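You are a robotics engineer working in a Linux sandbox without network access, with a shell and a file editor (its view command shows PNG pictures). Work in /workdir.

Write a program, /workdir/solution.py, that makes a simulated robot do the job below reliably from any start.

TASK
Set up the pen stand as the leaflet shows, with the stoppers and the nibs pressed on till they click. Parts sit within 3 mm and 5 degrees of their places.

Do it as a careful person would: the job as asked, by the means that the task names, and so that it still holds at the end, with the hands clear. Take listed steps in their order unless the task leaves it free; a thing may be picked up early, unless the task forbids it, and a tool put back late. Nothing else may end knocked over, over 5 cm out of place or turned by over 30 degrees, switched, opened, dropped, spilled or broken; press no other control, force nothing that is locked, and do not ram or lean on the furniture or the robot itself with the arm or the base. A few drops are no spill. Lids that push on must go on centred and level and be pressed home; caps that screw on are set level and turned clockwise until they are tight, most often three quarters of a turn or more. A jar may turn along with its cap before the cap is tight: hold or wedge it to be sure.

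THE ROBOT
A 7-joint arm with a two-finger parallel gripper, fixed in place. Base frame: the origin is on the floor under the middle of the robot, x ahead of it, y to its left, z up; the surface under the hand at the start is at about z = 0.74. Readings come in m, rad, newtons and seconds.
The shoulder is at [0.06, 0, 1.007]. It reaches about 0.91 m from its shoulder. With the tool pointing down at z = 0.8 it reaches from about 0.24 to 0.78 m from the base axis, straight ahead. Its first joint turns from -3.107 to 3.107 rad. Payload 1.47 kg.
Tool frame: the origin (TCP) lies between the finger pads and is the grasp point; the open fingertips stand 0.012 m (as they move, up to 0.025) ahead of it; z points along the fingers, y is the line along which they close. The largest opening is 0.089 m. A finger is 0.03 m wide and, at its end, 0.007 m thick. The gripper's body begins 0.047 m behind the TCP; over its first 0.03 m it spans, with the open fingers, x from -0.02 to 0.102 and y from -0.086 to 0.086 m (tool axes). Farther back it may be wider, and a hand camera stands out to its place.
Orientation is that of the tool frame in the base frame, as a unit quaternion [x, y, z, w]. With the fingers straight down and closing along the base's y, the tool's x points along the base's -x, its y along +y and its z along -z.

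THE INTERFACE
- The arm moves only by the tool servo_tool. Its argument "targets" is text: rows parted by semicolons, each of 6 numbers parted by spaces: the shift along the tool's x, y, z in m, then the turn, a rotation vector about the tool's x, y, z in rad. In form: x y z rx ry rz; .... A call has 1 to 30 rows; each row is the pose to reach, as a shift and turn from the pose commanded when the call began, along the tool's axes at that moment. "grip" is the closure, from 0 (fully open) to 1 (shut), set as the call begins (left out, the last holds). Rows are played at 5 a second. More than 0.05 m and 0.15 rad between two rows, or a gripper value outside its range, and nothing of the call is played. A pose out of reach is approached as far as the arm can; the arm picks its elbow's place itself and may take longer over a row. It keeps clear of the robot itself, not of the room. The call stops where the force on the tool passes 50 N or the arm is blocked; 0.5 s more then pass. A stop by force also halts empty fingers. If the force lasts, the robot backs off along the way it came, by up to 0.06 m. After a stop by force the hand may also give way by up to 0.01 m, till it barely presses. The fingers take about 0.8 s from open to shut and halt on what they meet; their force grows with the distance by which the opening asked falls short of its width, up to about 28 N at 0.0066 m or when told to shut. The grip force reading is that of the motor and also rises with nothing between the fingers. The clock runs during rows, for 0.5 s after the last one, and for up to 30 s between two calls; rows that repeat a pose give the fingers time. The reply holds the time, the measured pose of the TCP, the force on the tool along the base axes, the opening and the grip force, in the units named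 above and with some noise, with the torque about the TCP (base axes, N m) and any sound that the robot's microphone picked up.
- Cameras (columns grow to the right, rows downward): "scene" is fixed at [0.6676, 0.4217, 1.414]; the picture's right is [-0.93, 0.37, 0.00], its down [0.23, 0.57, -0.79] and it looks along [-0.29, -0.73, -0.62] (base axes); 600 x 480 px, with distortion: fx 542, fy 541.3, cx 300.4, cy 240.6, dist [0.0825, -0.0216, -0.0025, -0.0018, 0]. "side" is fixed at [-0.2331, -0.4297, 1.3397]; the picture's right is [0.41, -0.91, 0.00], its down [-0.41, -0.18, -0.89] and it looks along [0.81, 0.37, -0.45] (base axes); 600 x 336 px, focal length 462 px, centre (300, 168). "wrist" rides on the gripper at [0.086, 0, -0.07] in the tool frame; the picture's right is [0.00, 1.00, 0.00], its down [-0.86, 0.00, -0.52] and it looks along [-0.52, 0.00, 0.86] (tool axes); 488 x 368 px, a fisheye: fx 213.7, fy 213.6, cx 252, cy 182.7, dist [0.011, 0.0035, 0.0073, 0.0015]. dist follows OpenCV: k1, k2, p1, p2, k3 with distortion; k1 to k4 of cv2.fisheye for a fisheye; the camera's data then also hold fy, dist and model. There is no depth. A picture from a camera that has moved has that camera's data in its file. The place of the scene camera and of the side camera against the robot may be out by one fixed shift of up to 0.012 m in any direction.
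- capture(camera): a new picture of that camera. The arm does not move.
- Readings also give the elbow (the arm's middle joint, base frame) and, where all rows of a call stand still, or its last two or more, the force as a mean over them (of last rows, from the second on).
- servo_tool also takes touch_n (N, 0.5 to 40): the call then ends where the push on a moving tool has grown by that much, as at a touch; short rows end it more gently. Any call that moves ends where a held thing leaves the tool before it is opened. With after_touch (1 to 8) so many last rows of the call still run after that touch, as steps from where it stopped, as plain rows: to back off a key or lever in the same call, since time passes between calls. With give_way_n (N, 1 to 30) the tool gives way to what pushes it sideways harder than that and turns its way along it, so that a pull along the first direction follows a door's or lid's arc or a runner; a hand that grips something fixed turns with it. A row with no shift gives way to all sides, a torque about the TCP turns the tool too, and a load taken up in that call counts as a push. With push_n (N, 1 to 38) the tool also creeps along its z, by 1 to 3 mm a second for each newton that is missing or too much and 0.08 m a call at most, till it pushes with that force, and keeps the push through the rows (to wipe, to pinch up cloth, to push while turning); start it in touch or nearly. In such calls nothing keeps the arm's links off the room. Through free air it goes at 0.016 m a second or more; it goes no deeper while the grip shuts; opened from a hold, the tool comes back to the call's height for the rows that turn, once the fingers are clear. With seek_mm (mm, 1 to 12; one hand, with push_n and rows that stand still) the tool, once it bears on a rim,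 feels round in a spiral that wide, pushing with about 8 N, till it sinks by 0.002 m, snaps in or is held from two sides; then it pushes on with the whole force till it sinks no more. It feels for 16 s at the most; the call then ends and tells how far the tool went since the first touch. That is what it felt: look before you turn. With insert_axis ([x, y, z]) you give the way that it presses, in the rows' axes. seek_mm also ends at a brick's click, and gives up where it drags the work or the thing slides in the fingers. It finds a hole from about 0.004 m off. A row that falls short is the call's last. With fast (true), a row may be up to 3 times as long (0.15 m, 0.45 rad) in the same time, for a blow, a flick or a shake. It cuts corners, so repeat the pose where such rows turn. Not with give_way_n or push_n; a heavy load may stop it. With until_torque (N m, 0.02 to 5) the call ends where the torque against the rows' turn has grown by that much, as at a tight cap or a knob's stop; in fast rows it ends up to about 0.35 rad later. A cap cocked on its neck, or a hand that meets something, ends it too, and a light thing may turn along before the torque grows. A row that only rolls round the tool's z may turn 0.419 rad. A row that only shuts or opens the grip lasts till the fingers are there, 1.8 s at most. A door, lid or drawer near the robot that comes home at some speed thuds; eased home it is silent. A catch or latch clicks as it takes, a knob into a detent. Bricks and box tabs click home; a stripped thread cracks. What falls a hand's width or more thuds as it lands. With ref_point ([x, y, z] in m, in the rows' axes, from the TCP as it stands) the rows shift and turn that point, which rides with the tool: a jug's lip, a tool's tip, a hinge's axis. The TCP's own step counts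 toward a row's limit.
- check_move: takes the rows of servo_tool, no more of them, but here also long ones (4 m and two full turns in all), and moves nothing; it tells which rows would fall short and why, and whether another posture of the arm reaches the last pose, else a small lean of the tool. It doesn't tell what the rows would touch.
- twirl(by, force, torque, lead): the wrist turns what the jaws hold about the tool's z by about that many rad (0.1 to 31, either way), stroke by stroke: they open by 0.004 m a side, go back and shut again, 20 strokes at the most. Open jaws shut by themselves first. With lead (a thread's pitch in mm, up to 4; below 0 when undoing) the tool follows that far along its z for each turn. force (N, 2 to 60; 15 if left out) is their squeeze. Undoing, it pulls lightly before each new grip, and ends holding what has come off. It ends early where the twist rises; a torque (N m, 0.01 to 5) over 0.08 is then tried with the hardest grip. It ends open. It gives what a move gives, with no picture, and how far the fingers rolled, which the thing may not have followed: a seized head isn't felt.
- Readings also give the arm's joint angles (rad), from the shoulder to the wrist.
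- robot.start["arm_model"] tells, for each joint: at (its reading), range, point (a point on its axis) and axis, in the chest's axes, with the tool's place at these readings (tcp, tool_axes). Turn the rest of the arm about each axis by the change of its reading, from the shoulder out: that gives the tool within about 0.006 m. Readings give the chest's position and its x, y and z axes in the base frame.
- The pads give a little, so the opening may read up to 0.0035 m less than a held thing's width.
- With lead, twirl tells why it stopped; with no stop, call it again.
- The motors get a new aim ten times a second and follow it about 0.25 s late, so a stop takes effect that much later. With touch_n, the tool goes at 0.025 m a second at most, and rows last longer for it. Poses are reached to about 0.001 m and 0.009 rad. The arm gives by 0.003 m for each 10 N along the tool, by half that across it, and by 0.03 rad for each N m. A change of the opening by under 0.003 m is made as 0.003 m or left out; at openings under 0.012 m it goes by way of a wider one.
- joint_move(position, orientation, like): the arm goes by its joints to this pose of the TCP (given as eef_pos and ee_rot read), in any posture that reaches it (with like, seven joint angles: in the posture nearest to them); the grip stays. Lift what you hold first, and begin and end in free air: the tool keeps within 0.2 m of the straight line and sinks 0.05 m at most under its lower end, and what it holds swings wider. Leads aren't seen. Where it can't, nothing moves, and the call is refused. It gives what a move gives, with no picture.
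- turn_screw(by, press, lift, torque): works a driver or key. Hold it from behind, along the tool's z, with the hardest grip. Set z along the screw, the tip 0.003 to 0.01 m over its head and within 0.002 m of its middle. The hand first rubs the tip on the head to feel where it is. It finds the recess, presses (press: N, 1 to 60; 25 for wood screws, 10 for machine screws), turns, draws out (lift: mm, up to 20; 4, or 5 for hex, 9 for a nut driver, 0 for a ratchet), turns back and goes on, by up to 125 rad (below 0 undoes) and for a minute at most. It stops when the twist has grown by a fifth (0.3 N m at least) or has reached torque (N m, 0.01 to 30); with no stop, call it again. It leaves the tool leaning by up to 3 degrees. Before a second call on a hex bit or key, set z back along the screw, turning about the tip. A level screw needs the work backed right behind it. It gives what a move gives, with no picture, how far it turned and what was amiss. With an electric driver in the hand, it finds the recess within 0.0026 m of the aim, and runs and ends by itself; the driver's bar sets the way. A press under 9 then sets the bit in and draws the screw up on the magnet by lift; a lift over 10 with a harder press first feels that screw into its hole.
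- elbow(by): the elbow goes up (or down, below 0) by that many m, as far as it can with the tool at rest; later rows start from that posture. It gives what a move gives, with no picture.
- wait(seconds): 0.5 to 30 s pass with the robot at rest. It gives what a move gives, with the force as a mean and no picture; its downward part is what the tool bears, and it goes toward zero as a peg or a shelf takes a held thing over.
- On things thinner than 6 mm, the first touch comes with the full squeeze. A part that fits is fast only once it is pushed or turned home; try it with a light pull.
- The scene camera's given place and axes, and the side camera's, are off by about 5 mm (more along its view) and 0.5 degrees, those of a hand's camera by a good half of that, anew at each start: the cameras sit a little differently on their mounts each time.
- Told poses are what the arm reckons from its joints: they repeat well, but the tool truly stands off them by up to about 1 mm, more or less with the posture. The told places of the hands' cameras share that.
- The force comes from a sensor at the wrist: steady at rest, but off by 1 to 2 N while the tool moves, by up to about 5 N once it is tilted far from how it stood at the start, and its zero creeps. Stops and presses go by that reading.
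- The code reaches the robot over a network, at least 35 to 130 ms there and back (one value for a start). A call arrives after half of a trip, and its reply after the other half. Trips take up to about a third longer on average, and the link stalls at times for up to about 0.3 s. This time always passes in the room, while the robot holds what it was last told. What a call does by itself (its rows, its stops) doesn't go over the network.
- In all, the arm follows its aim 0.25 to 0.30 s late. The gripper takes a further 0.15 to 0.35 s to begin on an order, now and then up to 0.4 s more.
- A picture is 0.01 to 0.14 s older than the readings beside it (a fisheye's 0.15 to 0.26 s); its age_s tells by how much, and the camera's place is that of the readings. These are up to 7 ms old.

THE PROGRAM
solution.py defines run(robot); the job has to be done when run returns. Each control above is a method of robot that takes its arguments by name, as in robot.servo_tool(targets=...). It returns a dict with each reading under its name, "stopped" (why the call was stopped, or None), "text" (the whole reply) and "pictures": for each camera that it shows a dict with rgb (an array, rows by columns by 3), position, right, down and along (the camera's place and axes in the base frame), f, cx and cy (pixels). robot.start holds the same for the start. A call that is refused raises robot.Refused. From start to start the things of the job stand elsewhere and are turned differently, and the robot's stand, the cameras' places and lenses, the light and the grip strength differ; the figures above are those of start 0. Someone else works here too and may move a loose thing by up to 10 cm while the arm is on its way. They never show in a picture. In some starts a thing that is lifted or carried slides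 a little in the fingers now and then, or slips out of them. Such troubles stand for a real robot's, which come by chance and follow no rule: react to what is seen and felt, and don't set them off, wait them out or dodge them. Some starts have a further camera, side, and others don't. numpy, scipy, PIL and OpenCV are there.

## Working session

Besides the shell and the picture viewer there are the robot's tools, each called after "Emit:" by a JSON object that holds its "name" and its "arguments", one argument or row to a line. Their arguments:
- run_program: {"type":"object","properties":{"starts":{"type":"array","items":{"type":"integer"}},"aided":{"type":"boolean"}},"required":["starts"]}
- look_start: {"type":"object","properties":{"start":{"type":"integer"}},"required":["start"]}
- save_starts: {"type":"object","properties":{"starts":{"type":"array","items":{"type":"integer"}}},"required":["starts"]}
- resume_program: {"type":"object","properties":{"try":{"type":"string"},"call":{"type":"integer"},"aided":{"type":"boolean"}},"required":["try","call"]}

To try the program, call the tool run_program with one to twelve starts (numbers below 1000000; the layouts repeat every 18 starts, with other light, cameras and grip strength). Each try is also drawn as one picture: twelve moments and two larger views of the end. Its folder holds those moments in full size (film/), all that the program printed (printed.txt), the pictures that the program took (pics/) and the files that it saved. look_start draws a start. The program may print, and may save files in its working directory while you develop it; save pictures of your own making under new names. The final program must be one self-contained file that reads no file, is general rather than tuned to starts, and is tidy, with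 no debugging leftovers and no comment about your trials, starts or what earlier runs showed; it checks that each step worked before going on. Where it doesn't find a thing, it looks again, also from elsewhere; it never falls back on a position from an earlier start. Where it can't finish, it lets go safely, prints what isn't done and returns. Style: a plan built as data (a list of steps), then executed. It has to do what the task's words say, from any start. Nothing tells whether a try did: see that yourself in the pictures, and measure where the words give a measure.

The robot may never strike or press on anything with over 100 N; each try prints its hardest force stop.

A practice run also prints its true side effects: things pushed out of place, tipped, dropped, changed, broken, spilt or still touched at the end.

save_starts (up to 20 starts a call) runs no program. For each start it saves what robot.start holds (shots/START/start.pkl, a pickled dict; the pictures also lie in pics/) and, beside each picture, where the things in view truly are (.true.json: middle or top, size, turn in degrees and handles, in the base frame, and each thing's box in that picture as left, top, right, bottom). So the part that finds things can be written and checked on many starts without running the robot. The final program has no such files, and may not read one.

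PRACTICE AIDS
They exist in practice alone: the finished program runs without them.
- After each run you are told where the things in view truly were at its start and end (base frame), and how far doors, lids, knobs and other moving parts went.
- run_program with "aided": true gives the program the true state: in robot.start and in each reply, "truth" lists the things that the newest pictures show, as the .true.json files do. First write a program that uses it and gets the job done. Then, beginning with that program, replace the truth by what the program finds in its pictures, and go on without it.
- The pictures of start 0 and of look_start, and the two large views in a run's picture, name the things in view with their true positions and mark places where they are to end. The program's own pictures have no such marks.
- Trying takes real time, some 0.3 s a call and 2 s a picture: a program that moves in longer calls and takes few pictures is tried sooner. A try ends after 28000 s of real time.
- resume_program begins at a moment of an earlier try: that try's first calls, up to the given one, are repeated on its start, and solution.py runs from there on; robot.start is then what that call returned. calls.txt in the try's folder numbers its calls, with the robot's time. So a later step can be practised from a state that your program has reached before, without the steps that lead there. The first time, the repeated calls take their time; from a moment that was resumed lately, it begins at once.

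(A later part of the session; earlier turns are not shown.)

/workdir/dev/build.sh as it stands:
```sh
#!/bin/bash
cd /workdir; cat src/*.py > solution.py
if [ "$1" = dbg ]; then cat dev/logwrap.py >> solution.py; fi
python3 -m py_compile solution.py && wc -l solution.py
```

Emit:
{"name": "run_program", "arguments": {
  "starts": [280,281,282,283,284,285,286,287,288,289,290,291],
  "aided": false
}}

```text
start 280: the program ran to its end; ended at 444 s after 259 calls; force stops 0; side effects: none; picture: runs/035_start280/film.png
truly, at the start (base frame, m): slate stand base middle [0.548, 0.205, 0.779], turned -90.0 degrees; china inkwell middle [0.485, 0.369, 0.766], turned -132.0 degrees; black pen holder middle [0.543, 0.06, 0.82], turned 90.0 degrees; china inkwell middle [0.676, 0.359, 0.76], turned -130.0 degrees; red pen holder middle [0.593, 0.06, 0.82], turned 90.0 degrees; brass stopper middle [0.642, 0.252, 0.764], turned 172.0 degrees; gilt nib middle [0.443, 0.06, 0.799], turned -90.0 degrees; brass stopper middle [0.425, 0.24, 0.764], turned -75.0 degrees; gilt nib middle [0.493, 0.06, 0.799], turned -90.0 degrees; nib block middle [0.518, 0.06, 0.768], turned -90.0 degrees; brown desk board middle [0.513, 0.205, 0.745], turned -90.0 degrees
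truly, at the end (base frame, m): slate stand base middle [0.548, 0.205, 0.779], turned -90.0 degrees; china inkwell middle [0.532, 0.234, 0.776], turned -144.0 degrees; black pen holder middle [0.578, 0.268, 0.838], turned 110.0 degrees; china inkwell middle [0.532, 0.174, 0.776], turned 177.0 degrees; red pen holder middle [0.578, 0.141, 0.838], turned 100.0 degrees; brass stopper middle [0.532, 0.174, 0.8], turned 166.0 degrees; gilt nib middle [0.578, 0.141, 0.913], turned -90.0 degrees; brass stopper middle [0.532, 0.234, 0.8], turned -79.0 degrees; gilt nib middle [0.578, 0.268, 0.913], turned -85.0 degrees; nib block middle [0.518, 0.06, 0.768], turned -90.0 degrees; brown desk board middle [0.513, 0.205, 0.745], turned -90.0 degrees; leaflet middle [0.808, 0.212, 0.873], turned -86.0 degrees
The pen stand is set up.

start 281: the program ran to its end; ended at 641 s after 339 calls; force stops 0; side effects: none; picture: runs/035_start281/film.png
truly, at the start (base frame, m): slate stand base middle [0.577, 0.197, 0.779], turned 6.0 degrees; china inkwell middle [0.583, 0.379, 0.766], turned -68.0 degrees; black pen holder middle [0.548, 0.078, 0.82], turned 91.0 degrees; china inkwell middle [0.351, 0.21, 0.76], turned 102.0 degrees; red pen holder middle [0.598, 0.079, 0.82], turned 91.0 degrees; brass stopper middle [0.346, 0.373, 0.752], turned -73.0 degrees; gilt nib middle [0.448, 0.077, 0.799], turned -89.0 degrees; brass stopper middle [0.457, 0.318, 0.764], turned -115.0 degrees; gilt nib middle [0.498, 0.078, 0.799], turned -89.0 degrees; brown desk board middle [0.517, 0.223, 0.745], turned -89.0 degrees
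truly, at the end (base frame, m): slate stand base middle [0.577, 0.197, 0.779], turned 6.0 degrees; china inkwell middle [0.608, 0.184, 0.776], turned 97.0 degrees; black pen holder middle [0.51, 0.219, 0.838], turned 106.0 degrees; china inkwell middle [0.549, 0.177, 0.776], turned 145.0 degrees; red pen holder middle [0.637, 0.233, 0.838], turned 101.0 degrees; brass stopper middle [0.608, 0.184, 0.8], turned 147.0 degrees; gilt nib middle [0.637, 0.233, 0.913], turned 5.0 degrees; brass stopper middle [0.549, 0.177, 0.8], turned -139.0 degrees; gilt nib middle [0.51, 0.219, 0.913], turned 4.0 degrees; nib block middle [0.523, 0.078, 0.768], turned -89.0 degrees; brown desk board middle [0.517, 0.223, 0.745], turned -89.0 degrees
Looking again: the inkwell is no longer between the fingers
Looking again: the inkwell did not stay as it was put down
The pen stand is set up.

start 282: the program ran to its end; ended at 489 s after 284 calls; force stops 0; side effects: none; picture: runs/035_start282/film.png
truly, at the start (base frame, m): slate stand base middle [0.639, 0.213, 0.779], turned -100.0 degrees; china inkwell middle [0.641, 0.377, 0.766], turned -96.0 degrees; black pen holder middle [0.609, 0.071, 0.82], turned 80.0 degrees; china inkwell middle [0.744, 0.342, 0.766], turned 174.0 degrees; red pen holder middle [0.658, 0.062, 0.82], turned 80.0 degrees; brass stopper middle [0.459, 0.376, 0.752], turned -75.0 degrees; gilt nib middle [0.51, 0.088, 0.799], turned -100.0 degrees; brass stopper middle [0.511, 0.163, 0.764], turned 104.0 degrees; gilt nib middle [0.559, 0.079, 0.799], turned -100.0 degrees; nib block middle [0.584, 0.075, 0.768], turned -100.0 degrees; brown desk board middle [0.604, 0.219, 0.745], turned -100.0 degrees
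truly, at the end (base frame, m): slate stand base middle [0.639, 0.213, 0.779], turned -100.0 degrees; china inkwell middle [0.628, 0.245, 0.776], turned -113.0 degrees; black pen holder middle [0.679, 0.27, 0.838], turned 101.0 degrees; china inkwell middle [0.617, 0.185, 0.776], turned -153.0 degrees; red pen holder middle [0.657, 0.144, 0.838], turned 90.0 degrees; brass stopper middle [0.617, 0.185, 0.8], turned -120.0 degrees; gilt nib middle [0.657, 0.144, 0.913], turned -100.0 degrees; brass stopper middle [0.628, 0.245, 0.8], turned 105.0 degrees; gilt nib middle [0.679, 0.27, 0.913], turned -100.0 degrees; nib block middle [0.584, 0.075, 0.768], turned -100.0 degrees; brown desk board middle [0.604, 0.219, 0.745], turned -100.0 degrees
Looking again: the inkwell is not where it was
The pen stand is set up.

start 283: the program ran to its end; ended at 405 s after 251 calls; force stops 0; side effects: none; picture: runs/035_start283/film.png
truly, at the start (base frame, m): slate stand base middle [0.494, 0.218, 0.779], turned -83.0 degrees; china inkwell middle [0.348, 0.354, 0.766], turned 104.0 degrees; black pen holder middle [0.508, 0.074, 0.82], turned 97.0 degrees; china inkwell middle [0.441, 0.372, 0.766], turned 10.0 degrees; red pen holder middle [0.557, 0.08, 0.82], turned 97.0 degrees; brass stopper middle [0.291, 0.192, 0.752], turned 103.0 degrees; gilt nib middle [0.408, 0.061, 0.799], turned -83.0 degrees; brass stopper middle [0.398, 0.267, 0.764], turned -142.0 degrees; gilt nib middle [0.458, 0.067, 0.799], turned -83.0 degrees; brown desk board middle [0.459, 0.214, 0.745], turned -83.0 degrees; nib block middle [0.483, 0.07, 0.768], turned -83.0 degrees; leaflet middle [0.774, 0.279, 0.873], turned -88.0 degrees
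truly, at the end (base frame, m): slate stand base middle [0.494, 0.218, 0.779], turned -83.0 degrees; china inkwell middle [0.481, 0.187, 0.776], turned 105.0 degrees; black pen holder middle [0.515, 0.286, 0.838], turned 122.0 degrees; china inkwell middle [0.473, 0.246, 0.776], turned -4.0 degrees; red pen holder middle [0.531, 0.158, 0.838], turned 107.0 degrees; brass stopper middle [0.481, 0.187, 0.8], turned 74.0 degrees; gilt nib middle [0.531, 0.158, 0.913], turned -84.0 degrees; brass stopper middle [0.473, 0.246, 0.8], turned -150.0 degrees; gilt nib middle [0.515, 0.286, 0.913], turned -82.0 degrees; nib block middle [0.482, 0.071, 0.768], turned -83.0 degrees; brown desk board middle [0.459, 0.214, 0.745], turned -83.0 degrees; leaflet middle [0.774, 0.279, 0.873], turned -88.0 degrees
The pen stand is set up.

start 284: the program ran to its end; ended at 471 s after 274 calls; force stops 0; side effects: none; picture: runs/035_start284/film.png
truly, at the start (base frame, m): slate stand base middle [0.598, 0.158, 0.779], turned -90.0 degrees; china inkwell middle [0.724, 0.258, 0.76], turned -51.0 degrees; black pen holder middle [0.592, 0.013, 0.82], turned 90.0 degrees; china inkwell middle [0.389, 0.158, 0.76], turned -104.0 degrees; red pen holder middle [0.642, 0.013, 0.82], turned 90.0 degrees; brass stopper middle [0.496, 0.313, 0.764], turned 72.0 degrees; gilt nib middle [0.492, 0.014, 0.799], turned -90.0 degrees; brass stopper middle [0.493, 0.106, 0.764], turned -149.0 degrees; gilt nib middle [0.542, 0.014, 0.799], turned -90.0 degrees; clear pane middle [0.555, -0.445, 0.777], turned -90.0 degrees; clear pane middle [0.597, -0.445, 0.777], turned -90.0 degrees; nib block middle [0.567, 0.014, 0.768], turned -90.0 degrees; clear pane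 middle [0.639, -0.445, 0.777], turned -90.0 degrees; backing board middle [0.68, -0.445, 0.777], turned -90.0 degrees; slotted pane stand middle [0.658, -0.445, 0.748], turned -90.0 degrees
truly, at the end (base frame, m): slate stand base middle [0.598, 0.158, 0.779], turned -90.0 degrees; china inkwell middle [0.581, 0.188, 0.776], turned -50.0 degrees; black pen holder middle [0.628, 0.222, 0.838], turned 109.0 degrees; china inkwell middle [0.582, 0.129, 0.776], turned 130.0 degrees; red pen holder middle [0.627, 0.095, 0.838], turned 99.0 degrees; brass stopper middle [0.582, 0.129, 0.8], turned 56.0 degrees; gilt nib middle [0.627, 0.095, 0.913], turned -92.0 degrees; brass stopper middle [0.581, 0.188, 0.8], turned -146.0 degrees; gilt nib middle [0.628, 0.222, 0.913], turned -90.0 degrees; nib block middle [0.567, 0.014, 0.768], turned -90.0 degrees; brown desk board middle [0.563, 0.159, 0.745], turned -90.0 degrees
The pen stand is set up.

start 285: the program ran to its end; ended at 439 s after 252 calls; force stops 0; side effects: none; picture: runs/035_start285/film.png
truly, at the start (base frame, m): slate stand base middle [0.595, 0.221, 0.779], turned -93.0 degrees; china inkwell middle [0.386, 0.202, 0.761], turned -93.0 degrees; black pen holder middle [0.582, 0.077, 0.82], turned 87.0 degrees; china inkwell middle [0.689, 0.345, 0.766], turned 121.0 degrees; red pen holder middle [0.632, 0.074, 0.82], turned 87.0 degrees; brass stopper middle [0.457, 0.34, 0.764], turned -177.0 degrees; gilt nib middle [0.482, 0.082, 0.799], turned -93.0 degrees; brass stopper middle [0.495, 0.244, 0.764], turned -29.0 degrees; gilt nib middle [0.532, 0.079, 0.799], turned -93.0 degrees; brown desk board middle [0.56, 0.223, 0.745], turned -93.0 degrees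; nib block middle [0.557, 0.078, 0.768], turned -93.0 degrees
truly, at the end (base frame, m): slate stand base middle [0.595, 0.221, 0.779], turned -93.0 degrees; china inkwell middle [0.577, 0.191, 0.776], turned -160.0 degrees; black pen holder middle [0.629, 0.283, 0.838], turned 107.0 degrees; china inkwell middle [0.581, 0.251, 0.776], turned 116.0 degrees; red pen holder middle [0.622, 0.155, 0.838], turned 96.0 degrees; brass stopper middle [0.577, 0.191, 0.8], turned 159.0 degrees; gilt nib middle [0.622, 0.155, 0.913], turned -93.0 degrees; brass stopper middle [0.581, 0.251, 0.8], turned -30.0 degrees; gilt nib middle [0.629, 0.283, 0.913], turned -92.0 degrees; nib block middle [0.557, 0.078, 0.768], turned -93.0 degrees; brown desk board middle [0.56, 0.223, 0.745], turned -93.0 degrees
The pen stand is set up.

start 286: the program ran to its end; ended at 494 s after 288 calls; force stops 0; side effects: none; picture: runs/035_start286/film.png
truly, at the start (base frame, m): slate stand base middle [0.648, 0.178, 0.779], turned -86.0 degrees; china inkwell middle [0.624, 0.321, 0.766], turned 71.0 degrees; black pen holder middle [0.653, 0.033, 0.82], turned 94.0 degrees; china inkwell middle [0.766, 0.3, 0.76], turned -85.0 degrees; red pen holder middle [0.703, 0.036, 0.82], turned 94.0 degrees; brass stopper middle [0.486, -0.038, 0.755], turned -90.0 degrees; gilt nib middle [0.553, 0.026, 0.799], turned -86.0 degrees; brass stopper middle [0.515, 0.119, 0.764], turned -161.0 degrees; gilt nib middle [0.603, 0.029, 0.799], turned -86.0 degrees
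truly, at the end (base frame, m): slate stand base middle [0.648, 0.178, 0.779], turned -86.0 degrees; china inkwell middle [0.629, 0.206, 0.776], turned 62.0 degrees; black pen holder middle [0.673, 0.243, 0.838], turned 114.0 degrees; china inkwell middle [0.634, 0.147, 0.776], turned 131.0 degrees; red pen holder middle [0.682, 0.116, 0.838], turned 84.0 degrees; brass stopper middle [0.634, 0.147, 0.8], turned 120.0 degrees; gilt nib middle [0.682, 0.116, 0.913], turned -86.0 degrees; brass stopper middle [0.629, 0.206, 0.8], turned -147.0 degrees; gilt nib middle [0.673, 0.243, 0.913], turned -87.0 degrees; nib block middle [0.628, 0.031, 0.768], turned -86.0 degrees; brown desk board middle [0.613, 0.175, 0.745], turned -86.0 degrees
The pen stand is set up.

start 287: the program ran to its end; ended at 783 s after 371 calls; force stops 0; side effects: none; picture: runs/035_start287/film.png
truly, at the start (base frame, m): slate stand base middle [0.69, 0.273, 0.778], turned 180.0 degrees; china inkwell middle [0.446, 0.321, 0.761], turned 75.0 degrees; black pen holder middle [0.655, 0.098, 0.82], turned 94.0 degrees; china inkwell middle [0.68, 0.387, 0.766], turned 94.0 degrees; red pen holder middle [0.705, 0.101, 0.82], turned 94.0 degrees; brass stopper middle [0.699, 0.176, 0.764], turned 66.0 degrees; gilt nib middle [0.555, 0.091, 0.799], turned -86.0 degrees; brass stopper middle [0.559, 0.296, 0.764], turned 2.0 degrees; gilt nib middle [0.605, 0.094, 0.799], turned -86.0 degrees; nib block middle [0.63, 0.096, 0.768], turned -86.0 degrees; brown desk board middle [0.615, 0.24, 0.745], turned -86.0 degrees
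truly, at the end (base frame, m): slate stand base middle [0.691, 0.272, 0.778], turned 180.0 degrees; china inkwell middle [0.66, 0.288, 0.776], turned 157.0 degrees; black pen holder middle [0.756, 0.242, 0.836], turned 104.0 degrees; china inkwell middle [0.721, 0.288, 0.775], turned 88.0 degrees; red pen holder middle [0.627, 0.243, 0.839], turned 109.0 degrees; brass stopper middle [0.721, 0.288, 0.798], turned 71.0 degrees; gilt nib middle [0.742, 0.248, 0.776], turned 159.0 degrees; brass stopper middle [0.661, 0.288, 0.8], turned -2.0 degrees; gilt nib middle [0.757, 0.242, 0.911], turned 180.0 degrees; nib block middle [0.63, 0.096, 0.768], turned -86.0 degrees; brown desk board middle [0.615, 0.24, 0.745], turned -86.0 degrees
Looking again: the nib is no longer between the fingers
Looking again: the nib is not where it was
Looking again: the nib is not where it was
Looking again: the right nib is not seen in its place
Looking again: the nib is no longer between the fingers
Not done: right nib

start 288: the program ran to its end; ended at 854 s after 369 calls; force stops 0; side effects: none; picture: runs/035_start288/film.png
truly, at the start (base frame, m): slate stand base middle [0.592, -0.114, 0.779], turned 132.0 degrees; china inkwell middle [0.717, -0.08, 0.766], turned 95.0 degrees; black pen holder middle [0.453, -0.23, 0.82], turned 48.0 degrees; china inkwell middle [0.427, -0.035, 0.766], turned 60.0 degrees; red pen holder middle [0.49, -0.263, 0.82], turned 48.0 degrees; brass stopper middle [0.573, -0.245, 0.764], turned -41.0 degrees; gilt nib middle [0.379, -0.163, 0.799], turned -132.0 degrees; brass stopper middle [0.504, 0.003, 0.764], turned 4.0 degrees; gilt nib middle [0.416, -0.196, 0.799], turned -132.0 degrees; clear pane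 middle [0.113, -0.53, 0.777], turned -135.0 degrees; clear pane middle [0.143, -0.56, 0.777], turned -135.0 degrees; clear pane middle [0.172, -0.59, 0.777], turned -135.0 degrees; nib block middle [0.434, -0.213, 0.768], turned -132.0 degrees; backing board middle [0.202, -0.619, 0.777], turned -135.0 degrees; slotted pane stand middle [0.186, -0.603, 0.748], turned -135.0 degrees; backing board middle [0.231, -0.648, 0.777], turned -135.0 degrees
truly, at the end (base frame, m): slate stand base middle [0.592, -0.114, 0.779], turned 132.0 degrees; china inkwell middle [0.624, -0.126, 0.776], turned 89.0 degrees; black pen holder middle [0.613, -0.182, 0.838], turned 62.0 degrees; china inkwell middle [0.584, -0.082, 0.776], turned 0.0 degrees; red pen holder middle [0.527, -0.087, 0.838], turned 72.0 degrees; brass stopper middle [0.624, -0.126, 0.8], turned -28.0 degrees; gilt nib middle [0.613, -0.182, 0.913], turned 132.0 degrees; brass stopper middle [0.584, -0.082, 0.8], turned -2.0 degrees; gilt nib middle [0.496, -0.098, 0.754], turned 54.0 degrees; brown desk board middle [0.528, -0.102, 0.745], turned -132.0 degrees; nib block middle [0.434, -0.213, 0.768], turned -132.0 degrees
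Looking again: the inkwell is no longer between the fingers
Looking again: the stopper is not where it was
Looking again: the nib is no longer between the fingers
Looking again: no nib can be reached
Looking again: no nib can be reached
Looking again: the nib is no longer between the fingers
Looking again: no nib can be reached
Looking again: no nib can be reached
Not done: right nib

start 289: the program ran to its end; ended at 849 s after 390 calls; force stops 0; side effects: none; picture: runs/035_start289/film.png
truly, at the start (base frame, m): slate stand base middle [0.66, 0.152, 0.779], turned 90.0 degrees; china inkwell middle [0.659, 0.279, 0.766], turned -174.0 degrees; black pen holder middle [0.647, 0.031, 0.82], turned 90.0 degrees; china inkwell middle [0.736, 0.304, 0.766], turned -48.0 degrees; red pen holder middle [0.697, 0.031, 0.82], turned 90.0 degrees; brass stopper middle [0.451, 0.336, 0.752], turned 71.0 degrees; gilt nib middle [0.547, 0.031, 0.799], turned -90.0 degrees; brass stopper middle [0.513, 0.153, 0.764], turned -179.0 degrees; gilt nib middle [0.597, 0.031, 0.799], turned -90.0 degrees; nib block middle [0.622, 0.031, 0.768], turned -90.0 degrees; brown desk board middle [0.617, 0.176, 0.745], turned -90.0 degrees
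truly, at the end (base frame, m): slate stand base middle [0.66, 0.153, 0.779], turned 90.0 degrees; china inkwell middle [0.675, 0.123, 0.776], turned 172.0 degrees; black pen holder middle [0.63, 0.088, 0.838], turned 100.0 degrees; china inkwell middle [0.675, 0.182, 0.776], turned -82.0 degrees; red pen holder middle [0.629, 0.216, 0.838], turned 110.0 degrees; brass stopper middle [0.675, 0.182, 0.8], turned 131.0 degrees; gilt nib middle [0.629, 0.216, 0.913], turned 89.0 degrees; brass stopper middle [0.675, 0.123, 0.8], turned 173.0 degrees; gilt nib middle [0.63, 0.088, 0.913], turned 90.0 degrees; nib block middle [0.622, 0.031, 0.768], turned -90.0 degrees; brown desk board middle [0.617, 0.176, 0.745], turned -90.0 degrees
Looking again: the right stopper is not seen in its place
Looking again: the inkwell is no longer between the fingers
Looking again: no stopper is in sight
The pen stand is set up.

start 290: the program ran to its end; ended at 503 s after 291 calls; force stops 0; side effects: none; picture: runs/035_start290/film.png
truly, at the start (base frame, m): slate stand base middle [0.636, 0.315, 0.779], turned -89.0 degrees; china inkwell middle [0.773, 0.442, 0.76], turned 85.0 degrees; black pen holder middle [0.634, 0.17, 0.82], turned 91.0 degrees; china inkwell middle [0.641, 0.463, 0.766], turned 80.0 degrees; red pen holder middle [0.684, 0.171, 0.82], turned 91.0 degrees; brass stopper middle [0.475, 0.279, 0.764], turned 149.0 degrees; gilt nib middle [0.534, 0.168, 0.799], turned -89.0 degrees; brass stopper middle [0.531, 0.334, 0.764], turned 121.0 degrees; gilt nib middle [0.584, 0.169, 0.799], turned -89.0 degrees; nib block middle [0.609, 0.17, 0.768], turned -89.0 degrees; brown desk board middle [0.601, 0.315, 0.745], turned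 -89.0 degrees
truly, at the end (base frame, m): slate stand base middle [0.636, 0.315, 0.779], turned -89.0 degrees; china inkwell middle [0.62, 0.285, 0.776], turned -12.0 degrees; black pen holder middle [0.664, 0.379, 0.838], turned -104.0 degrees; china inkwell middle [0.619, 0.344, 0.776], turned 72.0 degrees; red pen holder middle [0.667, 0.252, 0.838], turned 97.0 degrees; brass stopper middle [0.62, 0.285, 0.8], turned 135.0 degrees; gilt nib middle [0.667, 0.252, 0.913], turned -88.0 degrees; brass stopper middle [0.619, 0.344, 0.8], turned 115.0 degrees; gilt nib middle [0.664, 0.379, 0.913], turned -88.0 degrees; nib block middle [0.609, 0.17, 0.768], turned -89.0 degrees; brown desk board middle [0.601, 0.315, 0.745], turned -89.0 degrees
Looking again: the inkwell did not stay as it was put down
The pen stand is set up.

start 291: the program ran to its end; ended at 374 s after 218 calls; force stops 0; side effects: none; picture: runs/035_start291/film.png
truly, at the start (base frame, m): slate stand base middle [0.535, 0.233, 0.779], turned 7.0 degrees; china inkwell middle [0.382, 0.254, 0.766], turned -73.0 degrees; black pen holder middle [0.55, 0.141, 0.82], turned 100.0 degrees; china inkwell middle [0.483, 0.408, 0.766], turned -45.0 degrees; red pen holder middle [0.599, 0.15, 0.82], turned 100.0 degrees; brass stopper middle [0.395, 0.186, 0.764], turned -90.0 degrees; gilt nib middle [0.452, 0.124, 0.799], turned -80.0 degrees; brass stopper middle [0.426, 0.328, 0.764], turned -28.0 degrees; gilt nib middle [0.501, 0.133, 0.799], turned -80.0 degrees; nib block middle [0.525, 0.137, 0.768], turned -80.0 degrees; brown desk board middle [0.496, 0.279, 0.745], turned -80.0 degrees; clear pane middle [0.505, -0.395, 0.777], turned -90.0 degrees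; clear pane middle [0.547, -0.395, 0.777], turned -90.0 degrees; clear pane middle [0.589, -0.395, 0.777], turned -90.0 degrees
truly, at the end (base frame, m): slate stand base middle [0.534, 0.233, 0.779], turned 7.0 degrees; china inkwell middle [0.507, 0.213, 0.776], turned -87.0 degrees; black pen holder middle [0.467, 0.254, 0.838], turned 111.0 degrees; china inkwell middle [0.566, 0.221, 0.776], turned -91.0 degrees; red pen holder middle [0.594, 0.271, 0.838], turned 111.0 degrees; brass stopper middle [0.507, 0.213, 0.8], turned -93.0 degrees; gilt nib middle [0.594, 0.271, 0.913], turned 8.0 degrees; brass stopper middle [0.566, 0.221, 0.8], turned -51.0 degrees; gilt nib middle [0.467, 0.254, 0.913], turned 8.0 degrees; nib block middle [0.525, 0.137, 0.768], turned -80.0 degrees; brown desk board middle [0.496, 0.279, 0.745], turned -80.0 degrees; leaflet middle [0.819, 0.191, 0.873], turned -94.0 degrees
The pen stand is set up.
```

View /workdir/runs/035_start287/film.png

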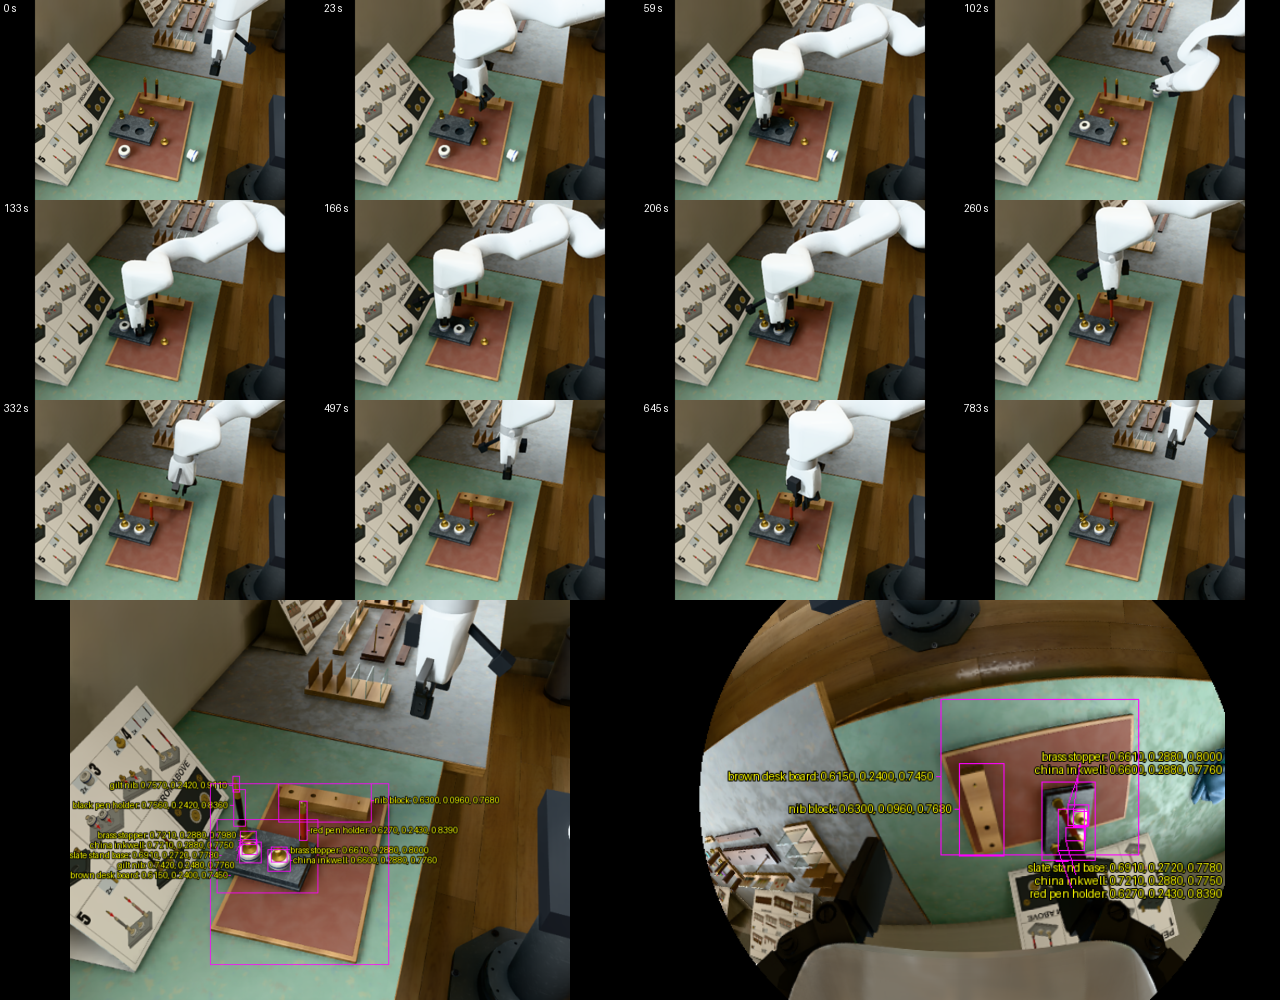

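```bash
cd /workdir && ls runs/035_start287 runs/035_start287/pics | head -20; ls runs/035_start287/pics | wc -l; tail -130 runs/035_start287/calls.txt | cut -c1-200 | head -5; cat dev/logwrap.py
```

```text
runs/035_start287:
calls.txt
film
film.png
pics
printed.txt
solution.py

runs/035_start287/pics:
000_scene.json
000_scene.png
000_side.json
000_side.png
000_wrist.json
000_wrist.png
003_wrist.json
003_wrist.png
008_wrist.json
008_wrist.png
011_wrist.json
184
242 371.4 s capture
243 394.6 s servo_tool
244 401.2 s servo_tool
245 401.3 s capture
246 403.3 s servo_tool


# ---- development logging (not part of the final program)
import pickle as _pk, time as _time, traceback as _tb
_LOG = []
_TR = open('trace.txt', 'w')
_ST = dict(n=0, depth=0, truth=None, tag='', t0=_time.time())
_KINDS = {'slate stand base': 'base', 'brown desk board': 'board', 'nib block': 'block', 'china inkwell': 'inkwell',
          'brass stopper': 'stopper', 'black pen holder': 'black holder', 'red pen holder': 'red holder', 'gilt nib': 'nib'}
def _log(*a): print(' ' * _ST['depth'] + ' '.join(map(str, a)), file=_TR, flush=True)
def _v(p, k=1000, d=1): return '(' + ' '.join('%.*f' % (d, x * k) for x in p) + ')'
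def _th(t):
    s = '%s@%s t%.1f h%.0f' % (t.kind, _v(t.middle), t.pose.tilt / DEG, heading(t.pose.R[:, 0] if t.standing else t.pose.axis) / DEG)
    tr = [u for u in _ST['truth'] or [] if _KINDS.get(u['name']) == t.kind]
    if tr and t.kind not in ('base', 'board'):
        u = min(tr, key=lambda u: norm(u['centre'] - t.middle))
        s += ' [err%s t%s y%.0f]' % (_v(t.middle - u['centre']), u['tilt'], u['yaw'])
    return s
class _Robot:
    def __init__(s, r): s._r, s.start, s.Refused = r, r.start, r.Refused
    def __getattr__(s, name):
        def call(**kw):
            _ST['n'] += 1
            o = getattr(s._r, name)(**kw)
            if name == 'capture':
                _ST['truth'] = o.get('truth')
                d = {k: v for k, v in o['pictures'][kw['camera']].items() if k != 'rgb'}
                a = _ST['arm']
                d.update(p=a.tool.p, R=a.tool.R, gap=a.gap, truth=o.get('truth'), cam=kw['camera'], tag=_ST['tag'], n=_ST['n'])
                _LOG.append(d); _log('#%d capture' % _ST['n'])
            elif 'eef_pos' in o:
                R = Rotation.from_quat(o['ee_rot']).as_matrix()
                snd = [l for l in o['text'].splitlines() if l.startswith('heard')]
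                _log('#%d t%.0f r%s %s %s lean%.0f j%s F%s gap%.1f gf%.0f %s %s' % (
                    _ST['n'], o['time'], kw['targets'].count(';') + 1 if 'targets' in kw else name, ' '.join('%s=%.3g' % e for e in kw.items() if isinstance(e[1], (int, float))),
                    _v(o['eef_pos']), angle(R[:, 2], -Z) / DEG, _v(np.array(o['joint angles'])[[2, 4, 5, 6]], 1, 1), _v(o['ft_force'], 1), o['finger_gap'] * 1000, o['gripper_force'],
                    (o['stopped'] or '')[:70], snd or ''))
            else:
                _log('#%d %s %s' % (_ST['n'], name, o['text'][:300]))
            return o
        return call
def _show(x):
    if isinstance(x, Thing): return _th(x)
    if isinstance(x, Pose): return _v(x.p) + 't%.0f' % (x.tilt / DEG)
    if isinstance(x, Step): return x.name
    if isinstance(x, Transfer): return 'T(cost %.1f pick %s place %s goal %s w%.1f)' % (x.cost, _show(x.pick), _show(x.place), _show(x.goal), x.hold.width * 1000)
    if isinstance(x, (float, np.floating)): return '%.3f' % x
    if isinstance(x, (bool, np.bool_, str, int)): return str(x)
    if isinstance(x, tuple): return ' '.join(_show(e) for e in x)
    return ''
def _trace(name):
    f = getattr(Worker, name)
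    def g(self, *a, **kw):
        _log('>', name, _show(a), 'cpu%.0f' % (_time.time() - _ST['t0'])); _ST['depth'] += 1; old = _ST['tag']; _ST['tag'] = name
        try:
            r = f(self, *a, **kw)
            if _show(r): _log('=', _show(r))
            if name == 'survey':
                _log('mount', _v(self.arm.camera.mount.p), _v(turn_of(self.arm.camera.mount.R), 1 / DEG, 2), 'placed', list(self.scene.placed), 'complete', self.scene.complete)
                for t in self.scene.things: _log(_th(t))
            if name in ('inspect_hold', 'take') and self.part: _log('hold', _v(self.hold.pose.p), _v(self.hold.pose.axis, 1, 3), _th(self.part))
            return r
        except Trouble as e:
            _log('! ', e); raise
        finally:
            _ST['depth'] -= 1; _ST['tag'] = old
    setattr(Worker, name, g)
for _n in vars(Worker).copy():
    if not _n.startswith('_') and _n not in ('obstacles', 'load', 'check_grip', 'follow', 'lower', 'move', 'settle', 'travel', 'rise', 'look_from', 'aim', 'done', 'work', 'look_for_board', 'reporting'):
        _trace(_n)
_confirm, _refit, _check = confirm, refit, colour_check
def refit(thing, views, *a, **kw):
    before = thing.pose
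    r = _refit(thing, views, *a, **kw)
    _ST['edges'] = r
    if len(views) == 1: _log('refit %.2f moved%s' % (r, _v(thing.pose.p - before.p)), _th(thing))
    return r
def colour_check(thing, views, *a):
    r = _check(thing, views, *a)
    if len(views) == 1 and (r[0] < 0.6 or _ST['tag'] != 'check_surroundings') and r[3]: _log('colour', thing.kind, '%.2f %.2f %.2f %d' % r)
    return r
def confirm(part, views, *a, **kw):
    r = _confirm(part, views, *a, **kw)
    _log('confirm %.2f' % r, '' if len(views) == 1 else 'e%.2f ' % _ST['edges'] + _th(part))
    return r
DROPS = []
LIFT_DROPS = []
SEAT_DROPS = []
import os as _os
_follow = Worker.follow
def _drop_follow(self, poses, **o):
    if self.part and _ST['tag'] in ('line_up', 'set_down') and len(poses) > 7 and not o and _ST['drops'] and _ST['drops'][0] in self.part.kind:
        if _ST['rng'].random() < 0.6 or _ST.get('skipped'):
            _ST['drops'].pop(0); _ST['skipped'] = False
            k = int(_ST['rng'].integers(1, len(poses) - 3))
            self.arm.follow(poses[:k], rest=0)
            _log('INJECTED DROP', self.part.kind, _v(self.arm.tool.p))
            self.arm.follow(poses[k:k + 4], rest=0, grip=float(1 - (self.hold.width + 0.012) / FULL_GAP))
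            self.arm.open_to(0)
            self.check_grip()
        _ST['skipped'] = True
    return _follow(self, poses, **o)
Worker.follow = _drop_follow
_take = Worker.take
def _drop_take(self, part, transfer, lift=True):
    r = _take(self, part, transfer, lift)
    if r and lift and _ST['lift'] and _ST['lift'][0] in part.kind:
        _ST['lift'].pop(0); a = _ST['rng'].uniform(0, 6.28); u = _ST['rng'].uniform(0, 1)
        self.move(self.arm.tool.shifted(u * 4 * MM * np.array([np.cos(a), np.sin(a), 0]) + u * 0.06 * Z))
        _log('INJECTED DROP', self.part.kind, _v(self.arm.tool.p))
        self.arm.open_to(self.hold.width + 0.012); self.arm.open_to(0); self.check_grip()
    return r
Worker.take = _drop_take
_insert = Worker.insert
def _drop_insert(self, step, home):
    if _ST['seat'] and _ST['seat'][0] in step.kind:
        _ST['seat'].pop(0); a = _ST['rng'].uniform(0, 6.28)
        self.move(self.arm.tool.shifted(_ST['rng'].uniform(2, 9) * MM * np.array([np.cos(a), np.sin(a), 0]) + _ST['rng'].uniform(0, 0.015) * Z))
        _log('INJECTED DROP', self.part.kind, _v(self.arm.tool.p - home.p))
        self.arm.open_to(self.hold.width + 0.012); self.rise()
    return _insert(self, step, home)
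Worker.insert = _drop_insert
if LIFT_DROPS: MOST_TROUBLES = 7
if SEAT_DROPS:
    PLAN = PLAN[:4] if 'holder' not in SEAT_DROPS else PLAN; MOST_TROUBLES = 6
_run, _init = run, Arm.__init__
def _arm_init(self, robot):
    _ST['arm'] = self; _init(self, robot)
Arm.__init__ = _arm_init
def run(robot):
    _ST['rng'] = np.random.default_rng(int(robot.start['pictures']['wrist']['rgb'].sum())); _ST['drops'] = list(DROPS); _ST['seat'] = list(SEAT_DROPS); _ST['lift'] = list(LIFT_DROPS); _log(_os.getcwd())
    try:
        _run(_Robot(robot))
    except Exception:
        _log(_tb.format_exc()); raise
    finally:
        a = _ST['arm']
        _pk.dump(dict(log=_LOG, mount=(a.camera.mount.p, a.camera.mount.R), tint=a.camera.tint), open('shots.pkl', 'wb'))
        _log('end cpu%.0f calls %d' % (_time.time() - _ST['t0'], _ST['n']))
```

```bash
cd /workdir && dev/build.sh dbg && cp -r src /tmp/src_035
```

```text
2062 solution.py
```

Emit:
{"name": "run_program", "arguments": {
  "starts": [287,288,289],
  "aided": true
}}

```text
start 287: the program ran to its end; ended at 542 s after 323 calls; force stops 0; side effects: none; picture: runs/036_start287/film.png
truly, at the start (base frame, m): slate stand base middle [0.69, 0.273, 0.778], turned 180.0 degrees; china inkwell middle [0.446, 0.321, 0.761], turned 75.0 degrees; black pen holder middle [0.655, 0.098, 0.82], turned 94.0 degrees; china inkwell middle [0.68, 0.387, 0.766], turned 94.0 degrees; red pen holder middle [0.705, 0.101, 0.82], turned 94.0 degrees; brass stopper middle [0.699, 0.176, 0.764], turned 66.0 degrees; gilt nib middle [0.555, 0.091, 0.799], turned -86.0 degrees; brass stopper middle [0.559, 0.296, 0.764], turned 2.0 degrees; gilt nib middle [0.605, 0.094, 0.799], turned -86.0 degrees; nib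 block middle [0.63, 0.096, 0.768], turned -86.0 degrees; brown desk board middle [0.615, 0.24, 0.745], turned -86.0 degrees
truly, at the end (base frame, m): slate stand base middle [0.69, 0.272, 0.778], turned 180.0 degrees; china inkwell middle [0.66, 0.288, 0.776], turned 159.0 degrees; black pen holder middle [0.755, 0.242, 0.836], turned 99.0 degrees; china inkwell middle [0.72, 0.288, 0.775], turned -135.0 degrees; red pen holder middle [0.627, 0.243, 0.839], turned 109.0 degrees; brass stopper middle [0.721, 0.288, 0.798], turned 72.0 degrees; gilt nib middle [0.629, 0.243, 0.913], turned 179.0 degrees; brass stopper middle [0.66, 0.288, 0.8], turned -3.0 degrees; gilt nib middle [0.757, 0.242, 0.911], turned -179.0 degrees; nib block middle [0.63, 0.096, 0.768], turned -86.0 degrees; brown desk board middle [0.615, 0.24, 0.745], turned -86.0 degrees
Looking again: the inkwell is no longer between the fingers
The pen stand is set up.

start 288: the program ran to its end; ended at 870 s after 475 calls; force stops 0; side effects: none; picture: runs/036_start288/film.png
truly, at the start (base frame, m): slate stand base middle [0.592, -0.114, 0.779], turned 132.0 degrees; china inkwell middle [0.717, -0.08, 0.766], turned 95.0 degrees; black pen holder middle [0.453, -0.23, 0.82], turned 48.0 degrees; china inkwell middle [0.427, -0.035, 0.766], turned 60.0 degrees; red pen holder middle [0.49, -0.263, 0.82], turned 48.0 degrees; brass stopper middle [0.573, -0.245, 0.764], turned -41.0 degrees; gilt nib middle [0.379, -0.163, 0.799], turned -132.0 degrees; brass stopper middle [0.504, 0.003, 0.764], turned 4.0 degrees; gilt nib middle [0.416, -0.196, 0.799], turned -132.0 degrees; clear pane middle [0.113, -0.53, 0.777], turned -135.0 degrees; clear pane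 middle [0.143, -0.56, 0.777], turned -135.0 degrees; clear pane middle [0.172, -0.59, 0.777], turned -135.0 degrees; nib block middle [0.434, -0.213, 0.768], turned -132.0 degrees; backing board middle [0.202, -0.619, 0.777], turned -135.0 degrees; slotted pane stand middle [0.186, -0.603, 0.748], turned -135.0 degrees; backing board middle [0.231, -0.648, 0.777], turned -135.0 degrees
truly, at the end (base frame, m): slate stand base middle [0.591, -0.114, 0.779], turned 132.0 degrees; china inkwell middle [0.622, -0.126, 0.776], turned -178.0 degrees; black pen holder middle [0.611, -0.182, 0.838], turned 62.0 degrees; china inkwell middle [0.582, -0.081, 0.776], turned 59.0 degrees; red pen holder middle [0.525, -0.087, 0.838], turned 67.0 degrees; brass stopper middle [0.622, -0.126, 0.8], turned 63.0 degrees; gilt nib middle [0.525, -0.087, 0.913], turned 132.0 degrees; brass stopper middle [0.582, -0.081, 0.8], turned 1.0 degrees; gilt nib middle [0.611, -0.182, 0.913], turned 133.0 degrees; brown desk board middle [0.527, -0.102, 0.745], turned -132.0 degrees; nib block middle [0.433, -0.213, 0.768], turned -132.0 degrees
Looking again: the left stopper is not seen in its place
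Looking again: the stopper is not where it was
Looking again: the stopper does not go into its place
The pen stand is set up.

start 289: the program ran to its end; ended at 779 s after 416 calls; force stops 0; side effects: none; picture: runs/036_start289/film.png
truly, at the start (base frame, m): slate stand base middle [0.66, 0.152, 0.779], turned 90.0 degrees; china inkwell middle [0.659, 0.279, 0.766], turned -174.0 degrees; black pen holder middle [0.647, 0.031, 0.82], turned 90.0 degrees; china inkwell middle [0.736, 0.304, 0.766], turned -48.0 degrees; red pen holder middle [0.697, 0.031, 0.82], turned 90.0 degrees; brass stopper middle [0.451, 0.336, 0.752], turned 71.0 degrees; gilt nib middle [0.547, 0.031, 0.799], turned -90.0 degrees; brass stopper middle [0.513, 0.153, 0.764], turned -179.0 degrees; gilt nib middle [0.597, 0.031, 0.799], turned -90.0 degrees; nib block middle [0.622, 0.031, 0.768], turned -90.0 degrees; brown desk board middle [0.617, 0.176, 0.745], turned -90.0 degrees
truly, at the end (base frame, m): slate stand base middle [0.66, 0.152, 0.779], turned 90.0 degrees; china inkwell middle [0.676, 0.122, 0.776], turned 172.0 degrees; black pen holder middle [0.63, 0.088, 0.838], turned 84.0 degrees; china inkwell middle [0.675, 0.182, 0.776], turned -34.0 degrees; red pen holder middle [0.63, 0.216, 0.838], turned 104.0 degrees; brass stopper middle [0.675, 0.182, 0.8], turned 151.0 degrees; gilt nib middle [0.526, 0.133, 0.754], turned 58.0 degrees; brass stopper middle [0.676, 0.122, 0.8], turned 173.0 degrees; gilt nib middle [0.63, 0.088, 0.913], turned 90.0 degrees; nib block middle [0.622, 0.031, 0.768], turned -90.0 degrees; brown desk board middle [0.617, 0.176, 0.745], turned -90.0 degrees
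Looking again: the stopper is no longer between the fingers
Looking again: the nib is no longer between the fingers
Looking again: the right nib is not seen in its place
Looking again: the red holder is not where it was
Looking again: the red holder is not where it was
Looking again: the red holder is not where it was
Not done: right nib
```

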